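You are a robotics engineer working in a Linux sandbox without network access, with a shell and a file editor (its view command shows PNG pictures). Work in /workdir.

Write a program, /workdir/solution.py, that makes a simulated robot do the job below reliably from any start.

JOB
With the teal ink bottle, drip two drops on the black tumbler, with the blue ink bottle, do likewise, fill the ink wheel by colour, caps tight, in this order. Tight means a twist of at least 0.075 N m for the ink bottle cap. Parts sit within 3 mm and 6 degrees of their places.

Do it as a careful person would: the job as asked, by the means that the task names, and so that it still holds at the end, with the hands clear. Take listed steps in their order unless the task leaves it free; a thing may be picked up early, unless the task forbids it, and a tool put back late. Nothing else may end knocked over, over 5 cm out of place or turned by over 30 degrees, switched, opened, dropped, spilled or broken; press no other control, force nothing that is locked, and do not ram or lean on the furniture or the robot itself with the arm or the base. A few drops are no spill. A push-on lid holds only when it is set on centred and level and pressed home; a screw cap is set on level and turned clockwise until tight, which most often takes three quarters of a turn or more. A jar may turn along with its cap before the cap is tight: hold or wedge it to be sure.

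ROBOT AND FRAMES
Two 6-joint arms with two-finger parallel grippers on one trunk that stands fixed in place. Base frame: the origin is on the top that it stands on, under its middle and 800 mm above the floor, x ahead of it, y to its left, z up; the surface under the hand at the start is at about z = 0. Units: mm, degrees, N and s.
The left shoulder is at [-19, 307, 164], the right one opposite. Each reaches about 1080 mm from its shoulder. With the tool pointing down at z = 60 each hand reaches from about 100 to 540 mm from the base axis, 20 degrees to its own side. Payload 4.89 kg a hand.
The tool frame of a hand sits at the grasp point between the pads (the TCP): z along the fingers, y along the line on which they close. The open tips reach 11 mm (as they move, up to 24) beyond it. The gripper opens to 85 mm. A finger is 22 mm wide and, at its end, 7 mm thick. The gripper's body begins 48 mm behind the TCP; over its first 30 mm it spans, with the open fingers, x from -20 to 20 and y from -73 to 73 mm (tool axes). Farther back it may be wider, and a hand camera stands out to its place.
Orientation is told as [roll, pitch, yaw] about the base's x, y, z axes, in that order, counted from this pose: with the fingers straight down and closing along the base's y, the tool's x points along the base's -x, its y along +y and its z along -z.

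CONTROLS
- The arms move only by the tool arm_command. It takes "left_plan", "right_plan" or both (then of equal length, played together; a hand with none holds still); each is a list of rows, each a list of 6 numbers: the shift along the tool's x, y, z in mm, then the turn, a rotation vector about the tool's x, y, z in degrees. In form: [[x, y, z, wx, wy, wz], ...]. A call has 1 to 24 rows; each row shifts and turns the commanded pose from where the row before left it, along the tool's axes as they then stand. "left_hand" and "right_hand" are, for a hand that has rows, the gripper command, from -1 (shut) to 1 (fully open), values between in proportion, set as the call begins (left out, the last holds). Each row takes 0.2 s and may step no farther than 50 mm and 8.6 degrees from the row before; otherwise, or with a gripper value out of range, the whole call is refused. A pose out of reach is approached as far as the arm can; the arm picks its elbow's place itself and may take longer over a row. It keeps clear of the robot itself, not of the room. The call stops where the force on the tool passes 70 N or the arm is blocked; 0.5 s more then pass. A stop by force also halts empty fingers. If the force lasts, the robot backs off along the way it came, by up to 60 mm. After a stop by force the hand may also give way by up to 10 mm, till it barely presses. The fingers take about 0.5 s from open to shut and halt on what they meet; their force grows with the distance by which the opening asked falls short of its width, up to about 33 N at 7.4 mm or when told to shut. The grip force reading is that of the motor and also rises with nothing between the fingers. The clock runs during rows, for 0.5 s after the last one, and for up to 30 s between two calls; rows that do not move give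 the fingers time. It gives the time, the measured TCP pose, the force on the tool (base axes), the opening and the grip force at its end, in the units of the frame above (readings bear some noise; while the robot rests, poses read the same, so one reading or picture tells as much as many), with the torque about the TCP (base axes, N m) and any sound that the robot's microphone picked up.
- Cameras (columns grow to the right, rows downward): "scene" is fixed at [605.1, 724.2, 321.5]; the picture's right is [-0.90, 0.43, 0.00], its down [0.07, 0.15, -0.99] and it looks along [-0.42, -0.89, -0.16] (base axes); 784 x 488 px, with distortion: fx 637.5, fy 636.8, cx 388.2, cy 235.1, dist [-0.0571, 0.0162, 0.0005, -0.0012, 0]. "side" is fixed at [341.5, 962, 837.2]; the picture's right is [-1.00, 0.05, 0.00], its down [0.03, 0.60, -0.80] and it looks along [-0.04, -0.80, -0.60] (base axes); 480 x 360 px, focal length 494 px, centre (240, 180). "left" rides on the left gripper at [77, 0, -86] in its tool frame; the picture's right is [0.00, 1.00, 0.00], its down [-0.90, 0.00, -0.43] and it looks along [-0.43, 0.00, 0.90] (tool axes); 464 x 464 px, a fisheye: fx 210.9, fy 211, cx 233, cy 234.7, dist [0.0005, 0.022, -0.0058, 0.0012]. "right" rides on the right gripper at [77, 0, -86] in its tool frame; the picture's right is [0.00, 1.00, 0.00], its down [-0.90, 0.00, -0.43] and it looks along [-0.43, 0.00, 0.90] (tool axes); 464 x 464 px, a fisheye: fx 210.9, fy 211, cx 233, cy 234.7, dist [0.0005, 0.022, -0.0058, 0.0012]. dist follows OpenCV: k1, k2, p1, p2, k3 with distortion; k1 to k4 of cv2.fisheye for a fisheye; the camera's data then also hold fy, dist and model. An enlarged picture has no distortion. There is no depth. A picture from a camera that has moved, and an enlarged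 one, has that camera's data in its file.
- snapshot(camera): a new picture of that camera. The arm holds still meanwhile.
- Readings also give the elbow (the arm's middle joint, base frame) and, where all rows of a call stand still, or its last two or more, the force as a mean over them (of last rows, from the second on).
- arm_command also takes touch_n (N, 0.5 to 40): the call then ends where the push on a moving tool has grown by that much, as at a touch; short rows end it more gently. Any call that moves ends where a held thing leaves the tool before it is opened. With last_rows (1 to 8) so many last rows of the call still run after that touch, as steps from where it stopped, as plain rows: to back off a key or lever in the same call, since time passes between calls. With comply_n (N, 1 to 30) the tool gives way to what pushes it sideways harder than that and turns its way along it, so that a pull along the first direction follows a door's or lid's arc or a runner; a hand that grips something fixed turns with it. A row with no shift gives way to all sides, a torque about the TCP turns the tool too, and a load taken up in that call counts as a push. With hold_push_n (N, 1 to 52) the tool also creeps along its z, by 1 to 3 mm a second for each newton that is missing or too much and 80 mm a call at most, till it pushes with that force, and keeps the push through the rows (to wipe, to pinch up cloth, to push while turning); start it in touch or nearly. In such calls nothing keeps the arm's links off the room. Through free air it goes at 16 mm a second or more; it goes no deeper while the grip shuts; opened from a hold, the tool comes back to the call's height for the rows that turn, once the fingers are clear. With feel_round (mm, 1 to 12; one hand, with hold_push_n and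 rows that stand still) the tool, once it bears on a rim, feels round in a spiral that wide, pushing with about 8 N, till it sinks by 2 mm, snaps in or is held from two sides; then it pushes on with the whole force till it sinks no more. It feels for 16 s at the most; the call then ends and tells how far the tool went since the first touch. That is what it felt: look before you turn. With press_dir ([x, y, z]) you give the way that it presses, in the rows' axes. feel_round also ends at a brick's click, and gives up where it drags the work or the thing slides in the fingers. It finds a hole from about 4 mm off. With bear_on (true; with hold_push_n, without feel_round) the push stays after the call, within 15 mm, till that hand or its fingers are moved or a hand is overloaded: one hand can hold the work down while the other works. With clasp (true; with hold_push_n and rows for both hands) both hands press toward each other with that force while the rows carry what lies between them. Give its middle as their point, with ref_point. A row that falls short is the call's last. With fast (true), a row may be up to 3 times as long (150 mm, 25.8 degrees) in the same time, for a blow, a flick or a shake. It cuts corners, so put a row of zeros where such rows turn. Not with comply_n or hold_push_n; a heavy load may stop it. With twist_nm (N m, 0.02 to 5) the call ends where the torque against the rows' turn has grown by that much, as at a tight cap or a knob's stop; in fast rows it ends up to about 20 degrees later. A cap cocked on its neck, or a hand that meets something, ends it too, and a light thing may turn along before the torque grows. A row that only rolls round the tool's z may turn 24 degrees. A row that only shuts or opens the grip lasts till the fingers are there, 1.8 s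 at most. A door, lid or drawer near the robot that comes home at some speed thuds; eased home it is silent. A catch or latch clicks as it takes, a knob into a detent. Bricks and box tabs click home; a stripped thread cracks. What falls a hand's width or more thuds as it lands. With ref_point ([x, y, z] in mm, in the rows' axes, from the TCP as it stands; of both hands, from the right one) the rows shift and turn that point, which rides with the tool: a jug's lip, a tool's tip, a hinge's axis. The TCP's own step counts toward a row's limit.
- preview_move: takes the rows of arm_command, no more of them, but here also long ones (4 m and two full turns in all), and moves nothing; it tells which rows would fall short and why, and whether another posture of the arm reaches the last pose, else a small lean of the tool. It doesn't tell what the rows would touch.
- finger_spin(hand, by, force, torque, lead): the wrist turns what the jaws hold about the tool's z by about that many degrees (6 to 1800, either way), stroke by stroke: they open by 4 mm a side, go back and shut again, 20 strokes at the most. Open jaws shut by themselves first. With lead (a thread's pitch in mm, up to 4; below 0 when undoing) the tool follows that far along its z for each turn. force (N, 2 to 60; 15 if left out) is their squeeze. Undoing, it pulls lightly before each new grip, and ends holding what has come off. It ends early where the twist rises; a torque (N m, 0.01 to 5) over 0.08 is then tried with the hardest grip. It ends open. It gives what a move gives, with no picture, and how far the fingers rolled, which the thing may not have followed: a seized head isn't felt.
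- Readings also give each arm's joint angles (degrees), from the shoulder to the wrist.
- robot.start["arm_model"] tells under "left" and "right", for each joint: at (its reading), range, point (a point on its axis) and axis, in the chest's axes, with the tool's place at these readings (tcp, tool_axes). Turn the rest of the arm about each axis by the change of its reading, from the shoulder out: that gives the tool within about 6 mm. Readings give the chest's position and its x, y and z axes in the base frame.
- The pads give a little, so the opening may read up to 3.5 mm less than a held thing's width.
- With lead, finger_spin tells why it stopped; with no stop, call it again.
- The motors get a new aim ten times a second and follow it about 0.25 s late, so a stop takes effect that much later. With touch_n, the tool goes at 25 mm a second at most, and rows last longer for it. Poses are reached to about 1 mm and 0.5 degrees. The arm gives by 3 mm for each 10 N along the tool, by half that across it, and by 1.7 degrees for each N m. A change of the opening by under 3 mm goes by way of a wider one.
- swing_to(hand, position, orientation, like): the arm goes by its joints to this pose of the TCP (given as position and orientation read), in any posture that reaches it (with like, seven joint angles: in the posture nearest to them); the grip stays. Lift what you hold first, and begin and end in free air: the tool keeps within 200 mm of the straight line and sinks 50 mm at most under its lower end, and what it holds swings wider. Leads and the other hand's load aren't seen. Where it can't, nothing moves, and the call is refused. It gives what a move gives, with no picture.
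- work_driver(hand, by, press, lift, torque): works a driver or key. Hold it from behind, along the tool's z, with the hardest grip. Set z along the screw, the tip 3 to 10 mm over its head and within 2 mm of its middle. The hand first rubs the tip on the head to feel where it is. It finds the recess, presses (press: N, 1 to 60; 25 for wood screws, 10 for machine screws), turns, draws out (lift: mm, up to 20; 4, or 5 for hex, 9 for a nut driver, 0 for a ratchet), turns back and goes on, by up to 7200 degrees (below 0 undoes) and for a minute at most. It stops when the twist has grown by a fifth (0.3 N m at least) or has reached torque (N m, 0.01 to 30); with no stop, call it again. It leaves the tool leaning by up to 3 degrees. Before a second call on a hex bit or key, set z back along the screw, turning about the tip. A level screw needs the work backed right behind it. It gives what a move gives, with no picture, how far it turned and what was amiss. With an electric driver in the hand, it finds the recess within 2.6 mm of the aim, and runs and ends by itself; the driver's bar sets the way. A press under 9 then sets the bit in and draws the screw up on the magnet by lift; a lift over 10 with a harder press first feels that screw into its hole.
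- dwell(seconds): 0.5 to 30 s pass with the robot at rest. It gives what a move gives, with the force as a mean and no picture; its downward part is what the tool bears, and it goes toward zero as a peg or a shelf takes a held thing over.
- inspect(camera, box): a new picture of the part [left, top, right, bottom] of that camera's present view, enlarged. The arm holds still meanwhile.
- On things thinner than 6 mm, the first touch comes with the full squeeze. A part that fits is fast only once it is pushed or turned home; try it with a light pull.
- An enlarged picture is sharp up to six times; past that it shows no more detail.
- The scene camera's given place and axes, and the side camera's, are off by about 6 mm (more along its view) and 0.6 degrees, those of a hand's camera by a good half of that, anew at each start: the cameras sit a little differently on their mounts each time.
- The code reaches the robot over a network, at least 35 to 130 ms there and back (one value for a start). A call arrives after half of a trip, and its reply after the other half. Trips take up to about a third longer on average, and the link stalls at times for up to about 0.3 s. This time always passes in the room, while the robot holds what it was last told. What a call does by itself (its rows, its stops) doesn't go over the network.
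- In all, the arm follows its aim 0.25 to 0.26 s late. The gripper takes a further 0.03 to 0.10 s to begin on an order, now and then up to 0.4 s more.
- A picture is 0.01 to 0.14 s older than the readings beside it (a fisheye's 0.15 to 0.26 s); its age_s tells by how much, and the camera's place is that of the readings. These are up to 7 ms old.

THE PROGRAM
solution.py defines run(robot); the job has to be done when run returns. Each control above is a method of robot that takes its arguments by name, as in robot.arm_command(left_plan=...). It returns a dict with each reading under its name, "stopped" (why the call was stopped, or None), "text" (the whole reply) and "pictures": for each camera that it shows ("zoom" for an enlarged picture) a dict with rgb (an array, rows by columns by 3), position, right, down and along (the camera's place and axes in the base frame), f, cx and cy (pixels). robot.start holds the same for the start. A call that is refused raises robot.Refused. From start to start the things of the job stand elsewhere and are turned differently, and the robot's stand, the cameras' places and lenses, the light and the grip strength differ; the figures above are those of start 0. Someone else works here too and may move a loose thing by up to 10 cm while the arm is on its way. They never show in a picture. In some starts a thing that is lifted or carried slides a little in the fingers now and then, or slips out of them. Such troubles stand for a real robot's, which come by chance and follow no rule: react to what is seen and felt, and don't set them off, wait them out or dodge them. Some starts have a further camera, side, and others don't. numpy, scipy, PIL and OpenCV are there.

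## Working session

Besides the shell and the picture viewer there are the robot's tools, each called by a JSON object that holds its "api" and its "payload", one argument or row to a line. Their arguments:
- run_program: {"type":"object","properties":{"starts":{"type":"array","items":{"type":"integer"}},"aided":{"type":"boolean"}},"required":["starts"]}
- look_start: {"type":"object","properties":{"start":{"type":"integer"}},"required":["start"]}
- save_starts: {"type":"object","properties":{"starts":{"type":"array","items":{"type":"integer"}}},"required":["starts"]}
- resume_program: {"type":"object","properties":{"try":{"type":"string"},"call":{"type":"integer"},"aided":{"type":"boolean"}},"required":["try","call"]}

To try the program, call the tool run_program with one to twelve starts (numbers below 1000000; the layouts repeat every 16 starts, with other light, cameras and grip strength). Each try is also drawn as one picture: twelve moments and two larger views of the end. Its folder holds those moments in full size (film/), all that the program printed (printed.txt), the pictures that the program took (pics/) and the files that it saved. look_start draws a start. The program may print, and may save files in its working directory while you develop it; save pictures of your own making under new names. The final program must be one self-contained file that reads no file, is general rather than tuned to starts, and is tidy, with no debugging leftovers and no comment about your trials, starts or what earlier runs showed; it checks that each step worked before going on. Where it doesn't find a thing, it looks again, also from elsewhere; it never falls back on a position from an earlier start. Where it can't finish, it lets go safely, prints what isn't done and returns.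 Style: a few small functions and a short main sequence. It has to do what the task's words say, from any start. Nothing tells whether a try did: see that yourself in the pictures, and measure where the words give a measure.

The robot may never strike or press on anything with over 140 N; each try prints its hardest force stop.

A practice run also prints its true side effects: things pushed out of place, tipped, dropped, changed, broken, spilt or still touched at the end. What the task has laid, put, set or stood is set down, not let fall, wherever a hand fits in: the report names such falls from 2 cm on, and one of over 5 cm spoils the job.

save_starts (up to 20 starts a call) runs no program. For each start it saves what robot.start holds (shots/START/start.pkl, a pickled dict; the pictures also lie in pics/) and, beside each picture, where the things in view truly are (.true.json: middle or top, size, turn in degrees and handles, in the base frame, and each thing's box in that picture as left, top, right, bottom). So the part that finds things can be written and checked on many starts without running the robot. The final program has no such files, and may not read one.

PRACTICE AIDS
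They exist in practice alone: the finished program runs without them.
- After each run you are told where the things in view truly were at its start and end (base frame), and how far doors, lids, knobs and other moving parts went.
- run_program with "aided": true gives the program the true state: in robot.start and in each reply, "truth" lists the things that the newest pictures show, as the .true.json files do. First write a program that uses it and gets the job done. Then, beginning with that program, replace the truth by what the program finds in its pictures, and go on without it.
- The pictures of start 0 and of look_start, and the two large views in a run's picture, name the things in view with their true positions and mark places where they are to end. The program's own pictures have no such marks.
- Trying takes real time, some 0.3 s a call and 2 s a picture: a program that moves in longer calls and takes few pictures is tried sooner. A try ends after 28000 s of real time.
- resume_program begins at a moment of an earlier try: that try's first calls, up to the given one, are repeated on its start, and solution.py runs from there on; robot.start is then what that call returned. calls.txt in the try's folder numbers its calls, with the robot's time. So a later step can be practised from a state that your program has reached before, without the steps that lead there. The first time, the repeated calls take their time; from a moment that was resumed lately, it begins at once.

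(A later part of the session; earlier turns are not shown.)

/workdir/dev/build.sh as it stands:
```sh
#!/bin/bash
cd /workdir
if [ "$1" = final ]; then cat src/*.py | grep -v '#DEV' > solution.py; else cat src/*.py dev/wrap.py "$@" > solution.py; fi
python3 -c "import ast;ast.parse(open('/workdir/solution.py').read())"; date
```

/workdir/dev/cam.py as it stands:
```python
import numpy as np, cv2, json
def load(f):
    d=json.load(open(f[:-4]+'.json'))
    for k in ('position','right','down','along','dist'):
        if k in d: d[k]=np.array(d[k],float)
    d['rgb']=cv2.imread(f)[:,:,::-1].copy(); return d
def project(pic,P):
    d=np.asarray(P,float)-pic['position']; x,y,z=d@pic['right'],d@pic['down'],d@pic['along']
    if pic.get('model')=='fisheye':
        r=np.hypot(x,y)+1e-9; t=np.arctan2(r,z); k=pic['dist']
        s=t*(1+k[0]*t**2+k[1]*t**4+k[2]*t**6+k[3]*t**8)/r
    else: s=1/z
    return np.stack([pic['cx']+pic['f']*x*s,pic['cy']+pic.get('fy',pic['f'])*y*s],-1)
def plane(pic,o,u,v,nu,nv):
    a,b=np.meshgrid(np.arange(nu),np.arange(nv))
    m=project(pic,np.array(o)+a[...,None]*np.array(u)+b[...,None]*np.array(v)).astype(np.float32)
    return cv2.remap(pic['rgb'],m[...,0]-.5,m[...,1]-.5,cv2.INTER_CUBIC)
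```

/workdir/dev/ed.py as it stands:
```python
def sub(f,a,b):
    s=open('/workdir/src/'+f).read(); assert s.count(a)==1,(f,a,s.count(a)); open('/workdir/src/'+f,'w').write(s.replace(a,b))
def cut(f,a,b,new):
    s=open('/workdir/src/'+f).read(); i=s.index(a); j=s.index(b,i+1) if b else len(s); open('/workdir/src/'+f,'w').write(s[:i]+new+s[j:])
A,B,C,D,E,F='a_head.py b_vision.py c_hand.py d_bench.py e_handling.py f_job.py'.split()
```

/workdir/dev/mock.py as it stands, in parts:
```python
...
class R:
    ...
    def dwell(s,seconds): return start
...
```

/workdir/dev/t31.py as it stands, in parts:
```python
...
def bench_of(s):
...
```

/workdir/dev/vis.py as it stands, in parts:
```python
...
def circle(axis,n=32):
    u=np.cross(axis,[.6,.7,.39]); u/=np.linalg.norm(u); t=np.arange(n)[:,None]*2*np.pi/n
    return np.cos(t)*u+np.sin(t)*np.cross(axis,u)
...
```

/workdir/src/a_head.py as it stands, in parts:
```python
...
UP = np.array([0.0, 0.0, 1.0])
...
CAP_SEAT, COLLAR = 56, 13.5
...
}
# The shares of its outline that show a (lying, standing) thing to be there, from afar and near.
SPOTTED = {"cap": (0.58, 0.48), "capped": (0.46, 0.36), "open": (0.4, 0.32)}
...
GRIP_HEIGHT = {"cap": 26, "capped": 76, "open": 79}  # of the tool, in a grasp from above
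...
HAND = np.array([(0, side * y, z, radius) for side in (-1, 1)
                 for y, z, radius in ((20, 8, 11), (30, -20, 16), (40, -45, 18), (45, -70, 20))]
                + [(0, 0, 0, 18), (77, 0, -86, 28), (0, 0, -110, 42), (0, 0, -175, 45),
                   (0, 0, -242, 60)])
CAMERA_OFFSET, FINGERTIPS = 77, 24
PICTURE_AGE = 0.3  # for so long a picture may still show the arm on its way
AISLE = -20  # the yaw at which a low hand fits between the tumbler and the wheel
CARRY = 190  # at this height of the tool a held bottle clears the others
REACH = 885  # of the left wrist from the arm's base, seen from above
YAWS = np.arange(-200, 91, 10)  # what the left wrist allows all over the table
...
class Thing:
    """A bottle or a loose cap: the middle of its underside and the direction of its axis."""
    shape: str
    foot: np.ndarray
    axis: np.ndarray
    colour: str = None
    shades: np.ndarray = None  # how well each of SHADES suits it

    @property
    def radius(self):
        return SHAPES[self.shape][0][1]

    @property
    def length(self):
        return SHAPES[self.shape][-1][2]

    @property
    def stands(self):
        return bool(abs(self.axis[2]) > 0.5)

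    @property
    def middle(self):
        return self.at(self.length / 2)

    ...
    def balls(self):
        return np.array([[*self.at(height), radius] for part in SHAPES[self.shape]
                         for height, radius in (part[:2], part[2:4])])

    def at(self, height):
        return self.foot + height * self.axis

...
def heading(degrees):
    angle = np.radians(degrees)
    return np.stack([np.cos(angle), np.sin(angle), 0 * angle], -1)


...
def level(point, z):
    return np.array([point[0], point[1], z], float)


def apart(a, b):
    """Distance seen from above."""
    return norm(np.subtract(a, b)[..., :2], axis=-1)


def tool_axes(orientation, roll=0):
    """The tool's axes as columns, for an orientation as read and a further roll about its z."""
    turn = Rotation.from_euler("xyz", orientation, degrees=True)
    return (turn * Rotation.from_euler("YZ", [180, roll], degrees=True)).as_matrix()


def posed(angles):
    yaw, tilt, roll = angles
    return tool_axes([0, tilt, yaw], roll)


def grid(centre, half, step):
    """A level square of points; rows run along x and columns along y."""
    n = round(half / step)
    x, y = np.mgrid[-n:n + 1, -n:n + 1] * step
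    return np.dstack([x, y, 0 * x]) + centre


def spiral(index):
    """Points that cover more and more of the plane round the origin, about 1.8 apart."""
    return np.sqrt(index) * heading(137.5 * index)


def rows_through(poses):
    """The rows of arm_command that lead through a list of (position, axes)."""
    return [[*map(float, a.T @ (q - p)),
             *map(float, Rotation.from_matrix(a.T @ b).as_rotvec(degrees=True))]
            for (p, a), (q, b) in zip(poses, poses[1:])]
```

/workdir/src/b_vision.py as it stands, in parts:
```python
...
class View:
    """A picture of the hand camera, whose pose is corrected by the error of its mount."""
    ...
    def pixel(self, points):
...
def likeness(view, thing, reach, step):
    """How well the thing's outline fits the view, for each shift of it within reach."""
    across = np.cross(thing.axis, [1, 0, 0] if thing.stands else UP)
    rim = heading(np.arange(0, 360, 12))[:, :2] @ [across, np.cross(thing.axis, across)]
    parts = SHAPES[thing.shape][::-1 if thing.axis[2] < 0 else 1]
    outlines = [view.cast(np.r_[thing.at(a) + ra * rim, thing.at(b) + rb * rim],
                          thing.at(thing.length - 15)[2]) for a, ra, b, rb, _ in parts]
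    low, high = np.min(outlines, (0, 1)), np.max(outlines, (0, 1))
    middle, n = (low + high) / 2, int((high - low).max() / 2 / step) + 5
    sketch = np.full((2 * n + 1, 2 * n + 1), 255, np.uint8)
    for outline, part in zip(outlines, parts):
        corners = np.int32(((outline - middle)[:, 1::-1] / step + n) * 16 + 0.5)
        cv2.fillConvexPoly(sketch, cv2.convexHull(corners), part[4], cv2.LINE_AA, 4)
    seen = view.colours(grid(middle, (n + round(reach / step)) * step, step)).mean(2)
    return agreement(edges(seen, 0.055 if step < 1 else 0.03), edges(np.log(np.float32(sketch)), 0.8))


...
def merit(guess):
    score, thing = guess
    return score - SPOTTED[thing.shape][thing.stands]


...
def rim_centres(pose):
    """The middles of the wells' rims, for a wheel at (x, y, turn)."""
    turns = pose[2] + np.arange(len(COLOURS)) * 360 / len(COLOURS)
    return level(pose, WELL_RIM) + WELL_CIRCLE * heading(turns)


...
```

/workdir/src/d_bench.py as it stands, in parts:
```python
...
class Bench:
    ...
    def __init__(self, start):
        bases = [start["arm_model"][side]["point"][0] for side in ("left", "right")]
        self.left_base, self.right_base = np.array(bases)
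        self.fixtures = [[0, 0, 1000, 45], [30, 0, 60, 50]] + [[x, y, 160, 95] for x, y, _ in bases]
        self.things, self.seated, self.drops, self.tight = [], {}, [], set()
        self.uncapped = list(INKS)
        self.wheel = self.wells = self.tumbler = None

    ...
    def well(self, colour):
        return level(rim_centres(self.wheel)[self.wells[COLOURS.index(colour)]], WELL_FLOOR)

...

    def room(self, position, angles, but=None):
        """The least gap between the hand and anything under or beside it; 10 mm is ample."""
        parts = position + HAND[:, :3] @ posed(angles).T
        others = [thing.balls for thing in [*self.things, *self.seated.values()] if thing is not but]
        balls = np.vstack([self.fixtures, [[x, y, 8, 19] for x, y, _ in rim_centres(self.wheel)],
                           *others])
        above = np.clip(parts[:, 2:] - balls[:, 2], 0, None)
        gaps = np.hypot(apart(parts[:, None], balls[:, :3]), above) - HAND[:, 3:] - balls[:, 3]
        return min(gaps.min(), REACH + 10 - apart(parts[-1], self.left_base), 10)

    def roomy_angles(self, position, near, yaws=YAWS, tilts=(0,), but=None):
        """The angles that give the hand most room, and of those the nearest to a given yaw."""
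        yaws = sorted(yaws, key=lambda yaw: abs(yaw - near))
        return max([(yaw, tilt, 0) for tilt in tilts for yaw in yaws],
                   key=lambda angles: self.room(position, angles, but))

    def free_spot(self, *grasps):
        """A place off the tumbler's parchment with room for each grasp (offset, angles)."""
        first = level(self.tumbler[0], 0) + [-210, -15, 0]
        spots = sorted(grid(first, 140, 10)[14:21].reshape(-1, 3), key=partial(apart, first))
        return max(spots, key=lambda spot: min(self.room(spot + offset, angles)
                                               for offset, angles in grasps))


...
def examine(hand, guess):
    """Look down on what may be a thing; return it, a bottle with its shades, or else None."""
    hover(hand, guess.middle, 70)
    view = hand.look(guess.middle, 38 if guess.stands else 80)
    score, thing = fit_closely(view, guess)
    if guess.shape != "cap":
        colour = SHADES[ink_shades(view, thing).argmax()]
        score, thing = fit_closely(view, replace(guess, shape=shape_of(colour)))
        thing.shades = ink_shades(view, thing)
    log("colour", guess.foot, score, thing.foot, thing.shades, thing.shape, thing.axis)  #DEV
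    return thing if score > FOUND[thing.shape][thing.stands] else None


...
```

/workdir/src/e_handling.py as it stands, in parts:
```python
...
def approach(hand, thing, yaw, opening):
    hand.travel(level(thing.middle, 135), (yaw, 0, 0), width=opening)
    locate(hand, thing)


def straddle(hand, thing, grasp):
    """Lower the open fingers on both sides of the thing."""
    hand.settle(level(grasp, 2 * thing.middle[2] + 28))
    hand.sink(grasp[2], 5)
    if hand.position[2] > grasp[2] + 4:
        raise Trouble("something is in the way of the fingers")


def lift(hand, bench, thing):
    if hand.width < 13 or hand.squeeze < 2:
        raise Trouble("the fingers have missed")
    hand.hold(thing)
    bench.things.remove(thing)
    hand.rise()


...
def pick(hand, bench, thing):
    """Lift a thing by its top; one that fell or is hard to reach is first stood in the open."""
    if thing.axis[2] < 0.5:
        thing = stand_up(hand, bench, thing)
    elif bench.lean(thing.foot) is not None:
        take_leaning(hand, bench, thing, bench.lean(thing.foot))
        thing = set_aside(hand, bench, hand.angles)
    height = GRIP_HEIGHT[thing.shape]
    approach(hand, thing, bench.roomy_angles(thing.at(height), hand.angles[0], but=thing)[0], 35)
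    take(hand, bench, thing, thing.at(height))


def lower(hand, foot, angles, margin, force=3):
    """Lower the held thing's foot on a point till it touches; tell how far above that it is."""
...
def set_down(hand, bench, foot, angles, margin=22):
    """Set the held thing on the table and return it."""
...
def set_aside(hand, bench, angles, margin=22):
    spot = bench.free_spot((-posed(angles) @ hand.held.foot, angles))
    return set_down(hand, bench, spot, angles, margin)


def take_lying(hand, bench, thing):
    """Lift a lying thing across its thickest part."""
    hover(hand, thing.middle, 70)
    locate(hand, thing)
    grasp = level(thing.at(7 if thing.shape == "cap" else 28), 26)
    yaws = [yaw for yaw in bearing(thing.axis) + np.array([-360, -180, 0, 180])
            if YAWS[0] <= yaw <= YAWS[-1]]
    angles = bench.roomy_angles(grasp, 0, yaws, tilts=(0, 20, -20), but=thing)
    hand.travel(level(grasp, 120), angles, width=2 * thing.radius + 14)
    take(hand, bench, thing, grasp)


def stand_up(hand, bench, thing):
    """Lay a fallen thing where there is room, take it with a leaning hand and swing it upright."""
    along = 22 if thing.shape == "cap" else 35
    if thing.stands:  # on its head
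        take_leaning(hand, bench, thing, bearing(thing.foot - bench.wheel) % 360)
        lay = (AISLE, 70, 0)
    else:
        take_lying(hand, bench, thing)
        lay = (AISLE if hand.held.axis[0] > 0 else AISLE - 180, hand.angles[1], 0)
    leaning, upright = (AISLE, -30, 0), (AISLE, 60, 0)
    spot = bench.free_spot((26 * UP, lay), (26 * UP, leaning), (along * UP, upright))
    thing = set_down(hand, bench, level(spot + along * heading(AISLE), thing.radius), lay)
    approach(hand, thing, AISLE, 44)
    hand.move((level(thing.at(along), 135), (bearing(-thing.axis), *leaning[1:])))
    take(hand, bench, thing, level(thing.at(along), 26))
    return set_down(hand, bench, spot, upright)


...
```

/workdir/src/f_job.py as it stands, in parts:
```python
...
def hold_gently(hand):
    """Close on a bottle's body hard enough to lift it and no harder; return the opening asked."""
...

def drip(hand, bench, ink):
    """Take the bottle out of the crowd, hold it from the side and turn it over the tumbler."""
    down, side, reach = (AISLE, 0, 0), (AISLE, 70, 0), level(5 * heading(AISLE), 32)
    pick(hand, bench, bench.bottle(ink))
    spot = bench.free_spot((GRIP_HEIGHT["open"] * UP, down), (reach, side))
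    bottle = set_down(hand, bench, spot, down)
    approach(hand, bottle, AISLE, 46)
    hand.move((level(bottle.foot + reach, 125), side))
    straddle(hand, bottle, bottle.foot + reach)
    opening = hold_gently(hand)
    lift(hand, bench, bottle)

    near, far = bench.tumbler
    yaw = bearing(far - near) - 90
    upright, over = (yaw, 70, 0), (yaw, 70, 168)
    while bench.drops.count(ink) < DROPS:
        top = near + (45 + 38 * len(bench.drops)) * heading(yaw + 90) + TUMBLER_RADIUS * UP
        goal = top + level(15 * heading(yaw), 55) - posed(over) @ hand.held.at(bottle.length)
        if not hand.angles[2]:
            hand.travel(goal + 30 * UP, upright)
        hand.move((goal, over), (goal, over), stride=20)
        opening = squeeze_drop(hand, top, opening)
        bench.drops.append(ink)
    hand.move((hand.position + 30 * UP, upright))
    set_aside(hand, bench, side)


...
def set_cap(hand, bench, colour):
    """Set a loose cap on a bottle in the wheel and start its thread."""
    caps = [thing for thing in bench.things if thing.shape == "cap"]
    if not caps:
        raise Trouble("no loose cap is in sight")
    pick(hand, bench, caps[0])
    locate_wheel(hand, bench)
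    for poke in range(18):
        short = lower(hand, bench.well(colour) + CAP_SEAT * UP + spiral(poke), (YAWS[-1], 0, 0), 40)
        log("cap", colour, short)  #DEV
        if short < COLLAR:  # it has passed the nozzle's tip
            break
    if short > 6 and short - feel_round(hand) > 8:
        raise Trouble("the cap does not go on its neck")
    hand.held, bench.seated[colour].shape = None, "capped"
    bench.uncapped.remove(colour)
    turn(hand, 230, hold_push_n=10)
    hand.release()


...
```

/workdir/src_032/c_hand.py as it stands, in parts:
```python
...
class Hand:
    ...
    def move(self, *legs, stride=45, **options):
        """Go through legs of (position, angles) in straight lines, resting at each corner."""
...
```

```bash
cd /workdir && python3 - <<'E'
exec(open('dev/ed.py').read())
cut(A,'# The shares of its outline','GRIP_HEIGHT','''# The shares of its outline that show a thing to be there, from afar and from near, by its posture.
SPOTTED = {"cap": (0.58, 0.48, 0.5), "capped": (0.46, 0.36), "open": (0.4, 0.32)}
FOUND = {"cap": (0.42, 0.32, 0.48), "capped": (0.32, 0.24), "open": (0.32, 0.27)}
LYING, UPRIGHT, UPTURNED = 0, 1, -1
''')
sub(A,'''    @property
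    def stands(self):
        return bool(abs(self.axis[2]) > 0.5)
''','''    @property
    def posture(self):
        return round(self.axis[2])

    @property
    def stands(self):
        return self.posture != LYING
''')
sub(B,'SPOTTED[thing.shape][thing.stands]','SPOTTED[thing.shape][thing.posture]')
sub(B,'[::-1 if thing.axis[2] < 0 else 1]','[::-1 if thing.posture == UPTURNED else 1]')
sub(D,'FOUND[thing.shape][thing.stands]','FOUND[thing.shape][thing.posture]')
sub(E,'FOUND[thing.shape][thing.stands]','FOUND[thing.shape][thing.posture]')
sub(E,'if thing.axis[2] < 0.5:','if thing.posture != UPRIGHT:')
sub(E,'if thing.stands:  # on its head','if thing.posture == UPTURNED:')
sub(E,'else 28), 26)','else 28), 28)')
cut(D,'    def room(','    def roomy_angles(','''    def room(self, position, angles, but=None):
        """The least gap between the hand and anything else or the end of its reach, up to AMPLE."""
        others = [thing.balls for thing in [*self.things, *self.seated.values()] if thing is not but]
        wells = [[x, y, 8, 19] for x, y, _ in rim_centres(self.wheel)]
        wrist = position + posed(angles) @ HAND[-1, :3]
        return min(gap(position, angles, np.vstack([self.fixtures, wells, *others])),
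                   REACH + AMPLE - apart(wrist, self.left_base), AMPLE)

''')
sub(A,'''def grid(centre''','''def gap(position, angles, balls):
    """The least gap between the hand and balls (x, y, z, radius) that it comes down by."""
    parts = position + HAND[:, :3] @ posed(angles).T
    above = np.clip(parts[:, 2:] - balls[:, 2], 0, None)
    return (np.hypot(apart(parts[:, None], balls[:, :3]), above) - HAND[:, 3:] - balls[:, 3]).min()


def grid(centre''')
sub(A,'''PICTURE_AGE =''','''AMPLE = 10  # as a gap between the hand and other things
PICTURE_AGE =''')
sub(D,'[-210, -15, 0]','[-220, 55, 0]')
sub(F,'''    pick(hand, bench, bench.bottle(ink))
    spot = bench.free_spot((GRIP_HEIGHT["open"] * UP, down), (reach, side))
    bottle = set_down(hand, bench, spot, down)
    approach(hand, bottle, AISLE, 46)
    hand.move((level(bottle.foot + reach, 125), side))
    straddle(hand, bottle, bottle.foot + reach)
    opening = hold_gently(hand)
    lift(hand, bench, bottle)

''','''    opening = take_from_side(hand, bench, bench.bottle(ink))
''')
sub(F,'''def drip(hand, bench, ink):
    """Take the bottle out of the crowd, hold it from the side and turn it over the tumbler."""
    down, side, reach = (AISLE, 0, 0), (AISLE, 70, 0), level(5 * heading(AISLE), 32)
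''','''def take_from_side(hand, bench, bottle):
    """Stand a bottle in a cleared place and lift it by its body; return the opening asked."""
    spot, reach = level(bench.tumbler[0], 0) + [-165, -20, 0], level(5 * heading(AISLE), 32)
    for other in list(bench.things):
        if other is not bottle and gap(spot + reach, SIDEWAYS, other.balls) < 0.7 * AMPLE:
            pick(hand, bench, other)
            set_aside(hand, bench, DOWNWARD)
    pick(hand, bench, bottle)
    bottle = set_down(hand, bench, spot, DOWNWARD)
    approach(hand, bottle, AISLE, 46)
    hand.move((level(bottle.foot + reach, 125), SIDEWAYS))
    straddle(hand, bottle, bottle.foot + reach)
    opening = hold_gently(hand)
    lift(hand, bench, bottle)
    return opening


def drip(hand, bench, ink):
    """Turn the bottle over the tumbler and squeeze out its drops, each on a place of its own."""
''')
sub(F,'hand.held.at(bottle.length)','hand.held.at(hand.held.length)')
sub(F,'set_aside(hand, bench, side)','set_aside(hand, bench, SIDEWAYS)')
sub(A,'''CARRY = 190''','''DOWNWARD, SIDEWAYS = (AISLE, 0, 0), (AISLE, 70, 0)
CARRY = 190''')
sub(E,'lay = (AISLE, 70, 0)','lay = SIDEWAYS')
sub(F,'''    for poke in range(18):
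        short = lower(hand, bench.well(colour) + CAP_SEAT * UP + spiral(poke), (YAWS[-1], 0, 0), 40)
''','''    neck = bench.well(colour) + CAP_SEAT * UP
    for poke in range(20):
        short = lower(hand, neck + 0.7 * spiral(poke), (YAWS[-1], 0, 0), 40)
''')
E
cat > dev/t33.py <<'E'
__name__='x'
exec(open('/workdir/dev/t31.py').read())
for s in range(16):
    b=bench_of(s); spot=level(b.tumbler[0],0)+[-165,-20,0]
    b.things=[t for t in b.things if t.colour!='teal']
    way=[(t.colour,round(gap(spot+reach,SIDEWAYS,t.balls))) for t in b.things if gap(spot+reach,SIDEWAYS,t.balls)<14]
    r=b.room(spot+reach,SIDEWAYS), b.room(spot+79*UP,DOWNWARD)
    su=b.free_spot((26*UP,DOWNWARD),(26*UP,(AISLE,-30,0)),(35*UP,(AISLE,60,0)))
    sr=b.room(su+26*UP,(AISLE,-30,0)), b.room(su+35*UP,(AISLE,60,0)), b.room(su+22*UP,(AISLE,60,0))
    p=b.free_spot((reach,SIDEWAYS)); t=Thing('open',p,UP)
    print(s,len(b.things),way,np.round(r),'teal to',p,round(b.room(p+reach,SIDEWAYS)),round(gap(spot+reach,SIDEWAYS,t.balls)),'standup',su,np.round(sr))
E
python3 dev/t33.py
cat > dev/x1.py <<'E'
def run(robot):
    r=robot.dwell(seconds=0.5)
    p=np.array(r['left_position'],float); a=tool_axes(r['left_orientation'])
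    for g,an in [((x,y,26),(AISLE,-30,0)) for x,y in ((186,26),(186,6),(176,26),(166,16),(156,16))]+[((126,y,79),(yaw,0,0)) for y in (16,76) for yaw in (-180,-90,-20,20,90)]+[((126,76,78),(-170,-20,0)),((131,15,32),SIDEWAYS)]:
        ax=posed(an); g=np.array(g,float)
        rows=rows_through([(p,a),(level(p,200),a),(np.array([300,-100,200]),posed((-40,0,0))),(level(g,200),ax),(level(g,135),ax),(g,ax)])
        print(g,an,robot.preview_move(left_plan=rows)['text'][:150])
E
dev/build.sh dev/x1.py
```

```text
0 10 [] [10 10] teal to [126.  66.   0.] 10 30 standup [146.  76.   0.] [10. 10.  7.]
1 10 [] [10 10] teal to [126.  16.   0.] 10 30 standup [186.  26.   0.] [-6. -3. -6.]
2 10 [] [10 10] teal to [126.  16.   0.] 10 30 standup [186.  26.   0.] [-6. -3. -6.]
3 10 [] [10 10] teal to [126.  16.   0.] 10 30 standup [186.  26.   0.] [-6. -3. -6.]
4 10 [] [10 10] teal to [126.  16.   0.] 10 30 standup [186.  26.   0.] [-6. -3. -6.]
5 10 [] [10 10] teal to [126.  66.   0.] 10 30 standup [146.  76.   0.] [10. 10.  7.]
6 10 [] [10 10] teal to [126.  16.   0.] 10 30 standup [186.  26.   0.] [-6. -3. -6.]
7 10 [] [10 10] teal to [126.  16.   0.] 10 30 standup [186.  26.   0.] [-6. -3. -6.]
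8 10 [] [10 10] teal to [126.  16.   0.] 10 30 standup [186.  26.   0.] [-6. -3. -6.]
9 10 [] [10 10] teal to [126.  16.   0.] 10 30 standup [186.  26.   0.] [-6. -3. -6.]
10 10 [] [10 10] teal to [126.  16.   0.] 10 30 standup [186.  26.   0.] [-6. -3. -6.]
11 10 [] [10 10] teal to [126.  16.   0.] 10 30 standup [186.  26.   0.] [-6. -3. -6.]
12 10 [] [10 10] teal to [126.  16.   0.] 10 30 standup [186.  26.   0.] [-6. -3. -6.]
13 10 [('white', 7)] [ 7. 10.] teal to [186.   6.   0.] 10 -25 standup [186.  26.   0.] [-6. -3. -6.]
14 10 [] [10 10] teal to [126.  16.   0.] 10 30 standup [186.  26.   0.] [-6. -3. -6.]
15 10 [] [10 10] teal to [126.  16.   0.] 10 30 standup [186.  26.   0.] [-6. -3. -6.]
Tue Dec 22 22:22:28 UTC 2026
```

{"api": "resume_program", "payload": {
  "try": "035_start54",
  "call": 274
}}

```text
start 54: the program ran to its end; ended at 427 s after 18 calls; force stops 0; side effects: ink teal/cap is still touched; picture: runs/038_start54/film.png
truly, at the start (base frame, mm): teal ink bottle middle [211.0, -201.0, 43.0], turned -71.0 degrees; black tumbler middle [350.0, 135.0, 96.0], turned 0.0 degrees; blue ink bottle middle [211.0, -258.0, 43.0], turned -70.0 degrees; red ink bottle middle [289.0, -163.0, 43.0], turned 6.0 degrees; orange ink bottle middle [285.0, -217.0, 43.0], turned 136.0 degrees; yellow ink bottle middle [361.0, -337.0, 43.0], turned -89.0 degrees; green ink bottle middle [270.0, -273.0, 43.0], turned -77.0 degrees; purple ink bottle middle [154.0, -296.0, 43.0], turned -72.0 degrees; pink ink bottle middle [215.0, -377.0, 43.0], turned -105.0 degrees; white ink bottle middle [196.0, -129.0, 43.0], turned -98.0 degrees; ink bottle cap middle [162.0, -175.0, 17.0], turned -90.0 degrees; ink bottle cap middle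 [162.0, -233.0, 17.0], turned -90.0 degrees; ink bottle cap middle [270.0, -273.0, 73.0], turned -77.0 degrees; ink bottle cap middle [215.0, -377.0, 73.0], turned -105.0 degrees; ink bottle cap middle [285.0, -217.0, 73.0], turned 136.0 degrees; ink bottle cap middle [154.0, -296.0, 73.0], turned -72.0 degrees
truly, at the end (base frame, mm): teal ink bottle middle [469.0, -220.0, 55.0], turned -159.0 degrees; black tumbler middle [350.0, 134.0, 96.0], turned 0.0 degrees; blue ink bottle middle [444.0, -250.0, 55.0], turned -119.0 degrees; red ink bottle middle [371.0, -164.0, 55.0], turned 6.0 degrees; orange ink bottle middle [407.0, -145.0, 55.0], turned 105.0 degrees; yellow ink bottle middle [444.0, -151.0, 55.0], turned -161.0 degrees; green ink bottle middle [470.0, -181.0, 55.0], turned -76.0 degrees; purple ink bottle middle [406.0, -255.0, 55.0], turned -82.0 degrees; pink ink bottle middle [372.0, -237.0, 55.0], turned 35.0 degrees; white ink bottle middle [358.0, -200.0, 55.0], turned -97.0 degrees; ink bottle cap middle [470.0, -221.0, 125.0], turned 59.0 degrees; ink bottle cap middle [162.0, -233.0, 17.0], turned -90.0 degrees; ink bottle cap middle [470.0, -181.0, 85.0], turned -76.0 degrees; lid middle [535.0, -255.0, 83.0], turned -92.0 degrees; ink bottle cap middle [406.0, -255.0, 85.0], turned -82.0 degrees; lid middle [535.0, -180.0, 83.0], turned -65.0 degrees
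[186.  26.  26.] (-20, -30, 0) every row is in reach
[186.   6.  26.] (-20, -30, 0) every row is in reach
[176.  26.  26.] (-20, -30, 0) every row is in reach
[166.  16.  26.] (-20, -30, 0) every row is in reach
[156.  16.  26.] (-20, -30, 0) every row is in reach
[126.  16.  79.] (-180, 0, 0) every row is in reach
[126.  16.  79.] (-90, 0, 0) every row is in reach
[126.  16.  79.] (-20, 0, 0) every row is in reach
[126.  16.  79.] (20, 0, 0) every row is in reach
[126.  16.  79.] (90, 0, 0) every row is in reach
[126.  76.  79.] (-180, 0, 0) every row is in reach
[126.  76.  79.] (-90, 0, 0) every row is in reach
[126.  76.  79.] (-20, 0, 0) every row is in reach
[126.  76.  79.] (20, 0, 0) every row is in reach
[126.  76.  79.] (90, 0, 0) every row is in reach
[126.  76.  78.] (-170, -20, 0) every row is in reach
[131.  15.  32.] (-20, 70, 0) every row is in reach
```

```bash
cd /workdir && python3 - <<'E'
exec(open('dev/off.py').read())
import pickle
ims=[]
for s in (0,3):
    st=pickle.load(open(f'shots/{s}/start.pkl','rb'))
    p=st['pictures']['scene']; v=View(p,np.zeros(6)); im=np.ascontiguousarray(np.array(p['rgb'])[...,::-1]).astype(np.uint8)
    for z in range(0,400,25):
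        for x,c in ((0,(0,0,255)),(-40,(0,255,0)),(80,(255,0,0))):
            cv2.circle(im,tuple(map(int,v.pixel(np.array([x,0,z])))),2,c,-1)
    ims.append(cv2.resize(im,(640,400)))
cv2.imwrite('view/a.png',np.hstack(ims))
E
```

```text
(no output)
```

View /workdir/view/a.png

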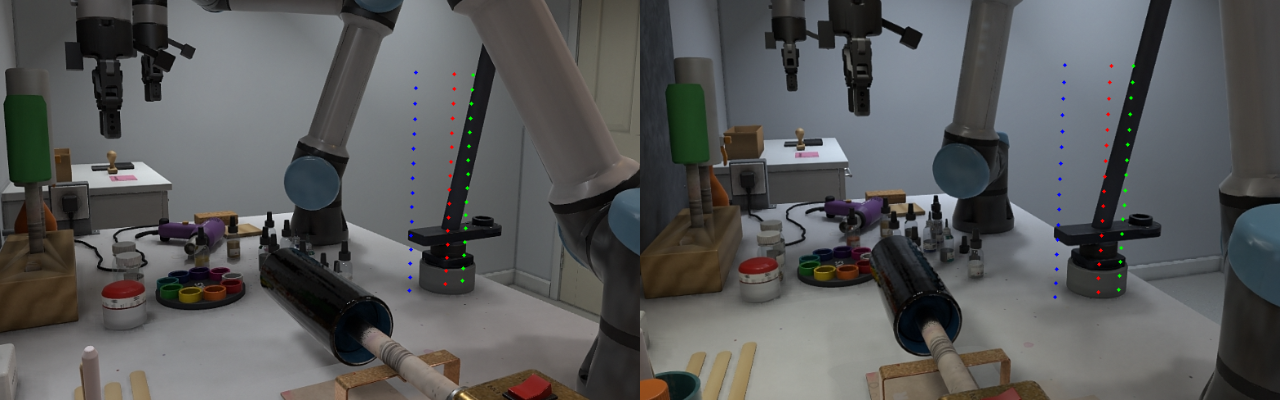

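```bash
cd /workdir && python3 - <<'E'
exec(open('dev/ed.py').read())
sub(D,'''        self.fixtures = [[0, 0, 1000, 45], [30, 0, 60, 50]] + [[x, y, 160, 95] for x, y, _ in bases]''','''        self.fixtures = TRUNK + [(x, y, 160, 95) for x, y, _ in bases]''')
sub(A,'''CAMERA_OFFSET, FINGERTIPS''','''TRUNK = [(-20, 0, 1000, 40), (35, 0, 75, 50)]
CAMERA_OFFSET, FINGERTIPS''')
E
python3 dev/t33.py | sed -n '1,2p;14p'; python3 dev/mock.py | head -2; dev/build.sh
```

```text
0 10 [] [10 10] teal to [126.  66.   0.] 10 30 standup [156.  66.   0.] [10 10 10]
1 10 [] [10 10] teal to [126.  16.   0.] 10 30 standup [156.  36.   0.] [-2.  1. -2.]
13 10 [('white', 7)] [ 7. 10.] teal to [186.   6.   0.] 10 -25 standup [156.  36.   0.] [-2.  1. -2.]
Done.
587.7999999999995 286
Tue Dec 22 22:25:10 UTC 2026
```

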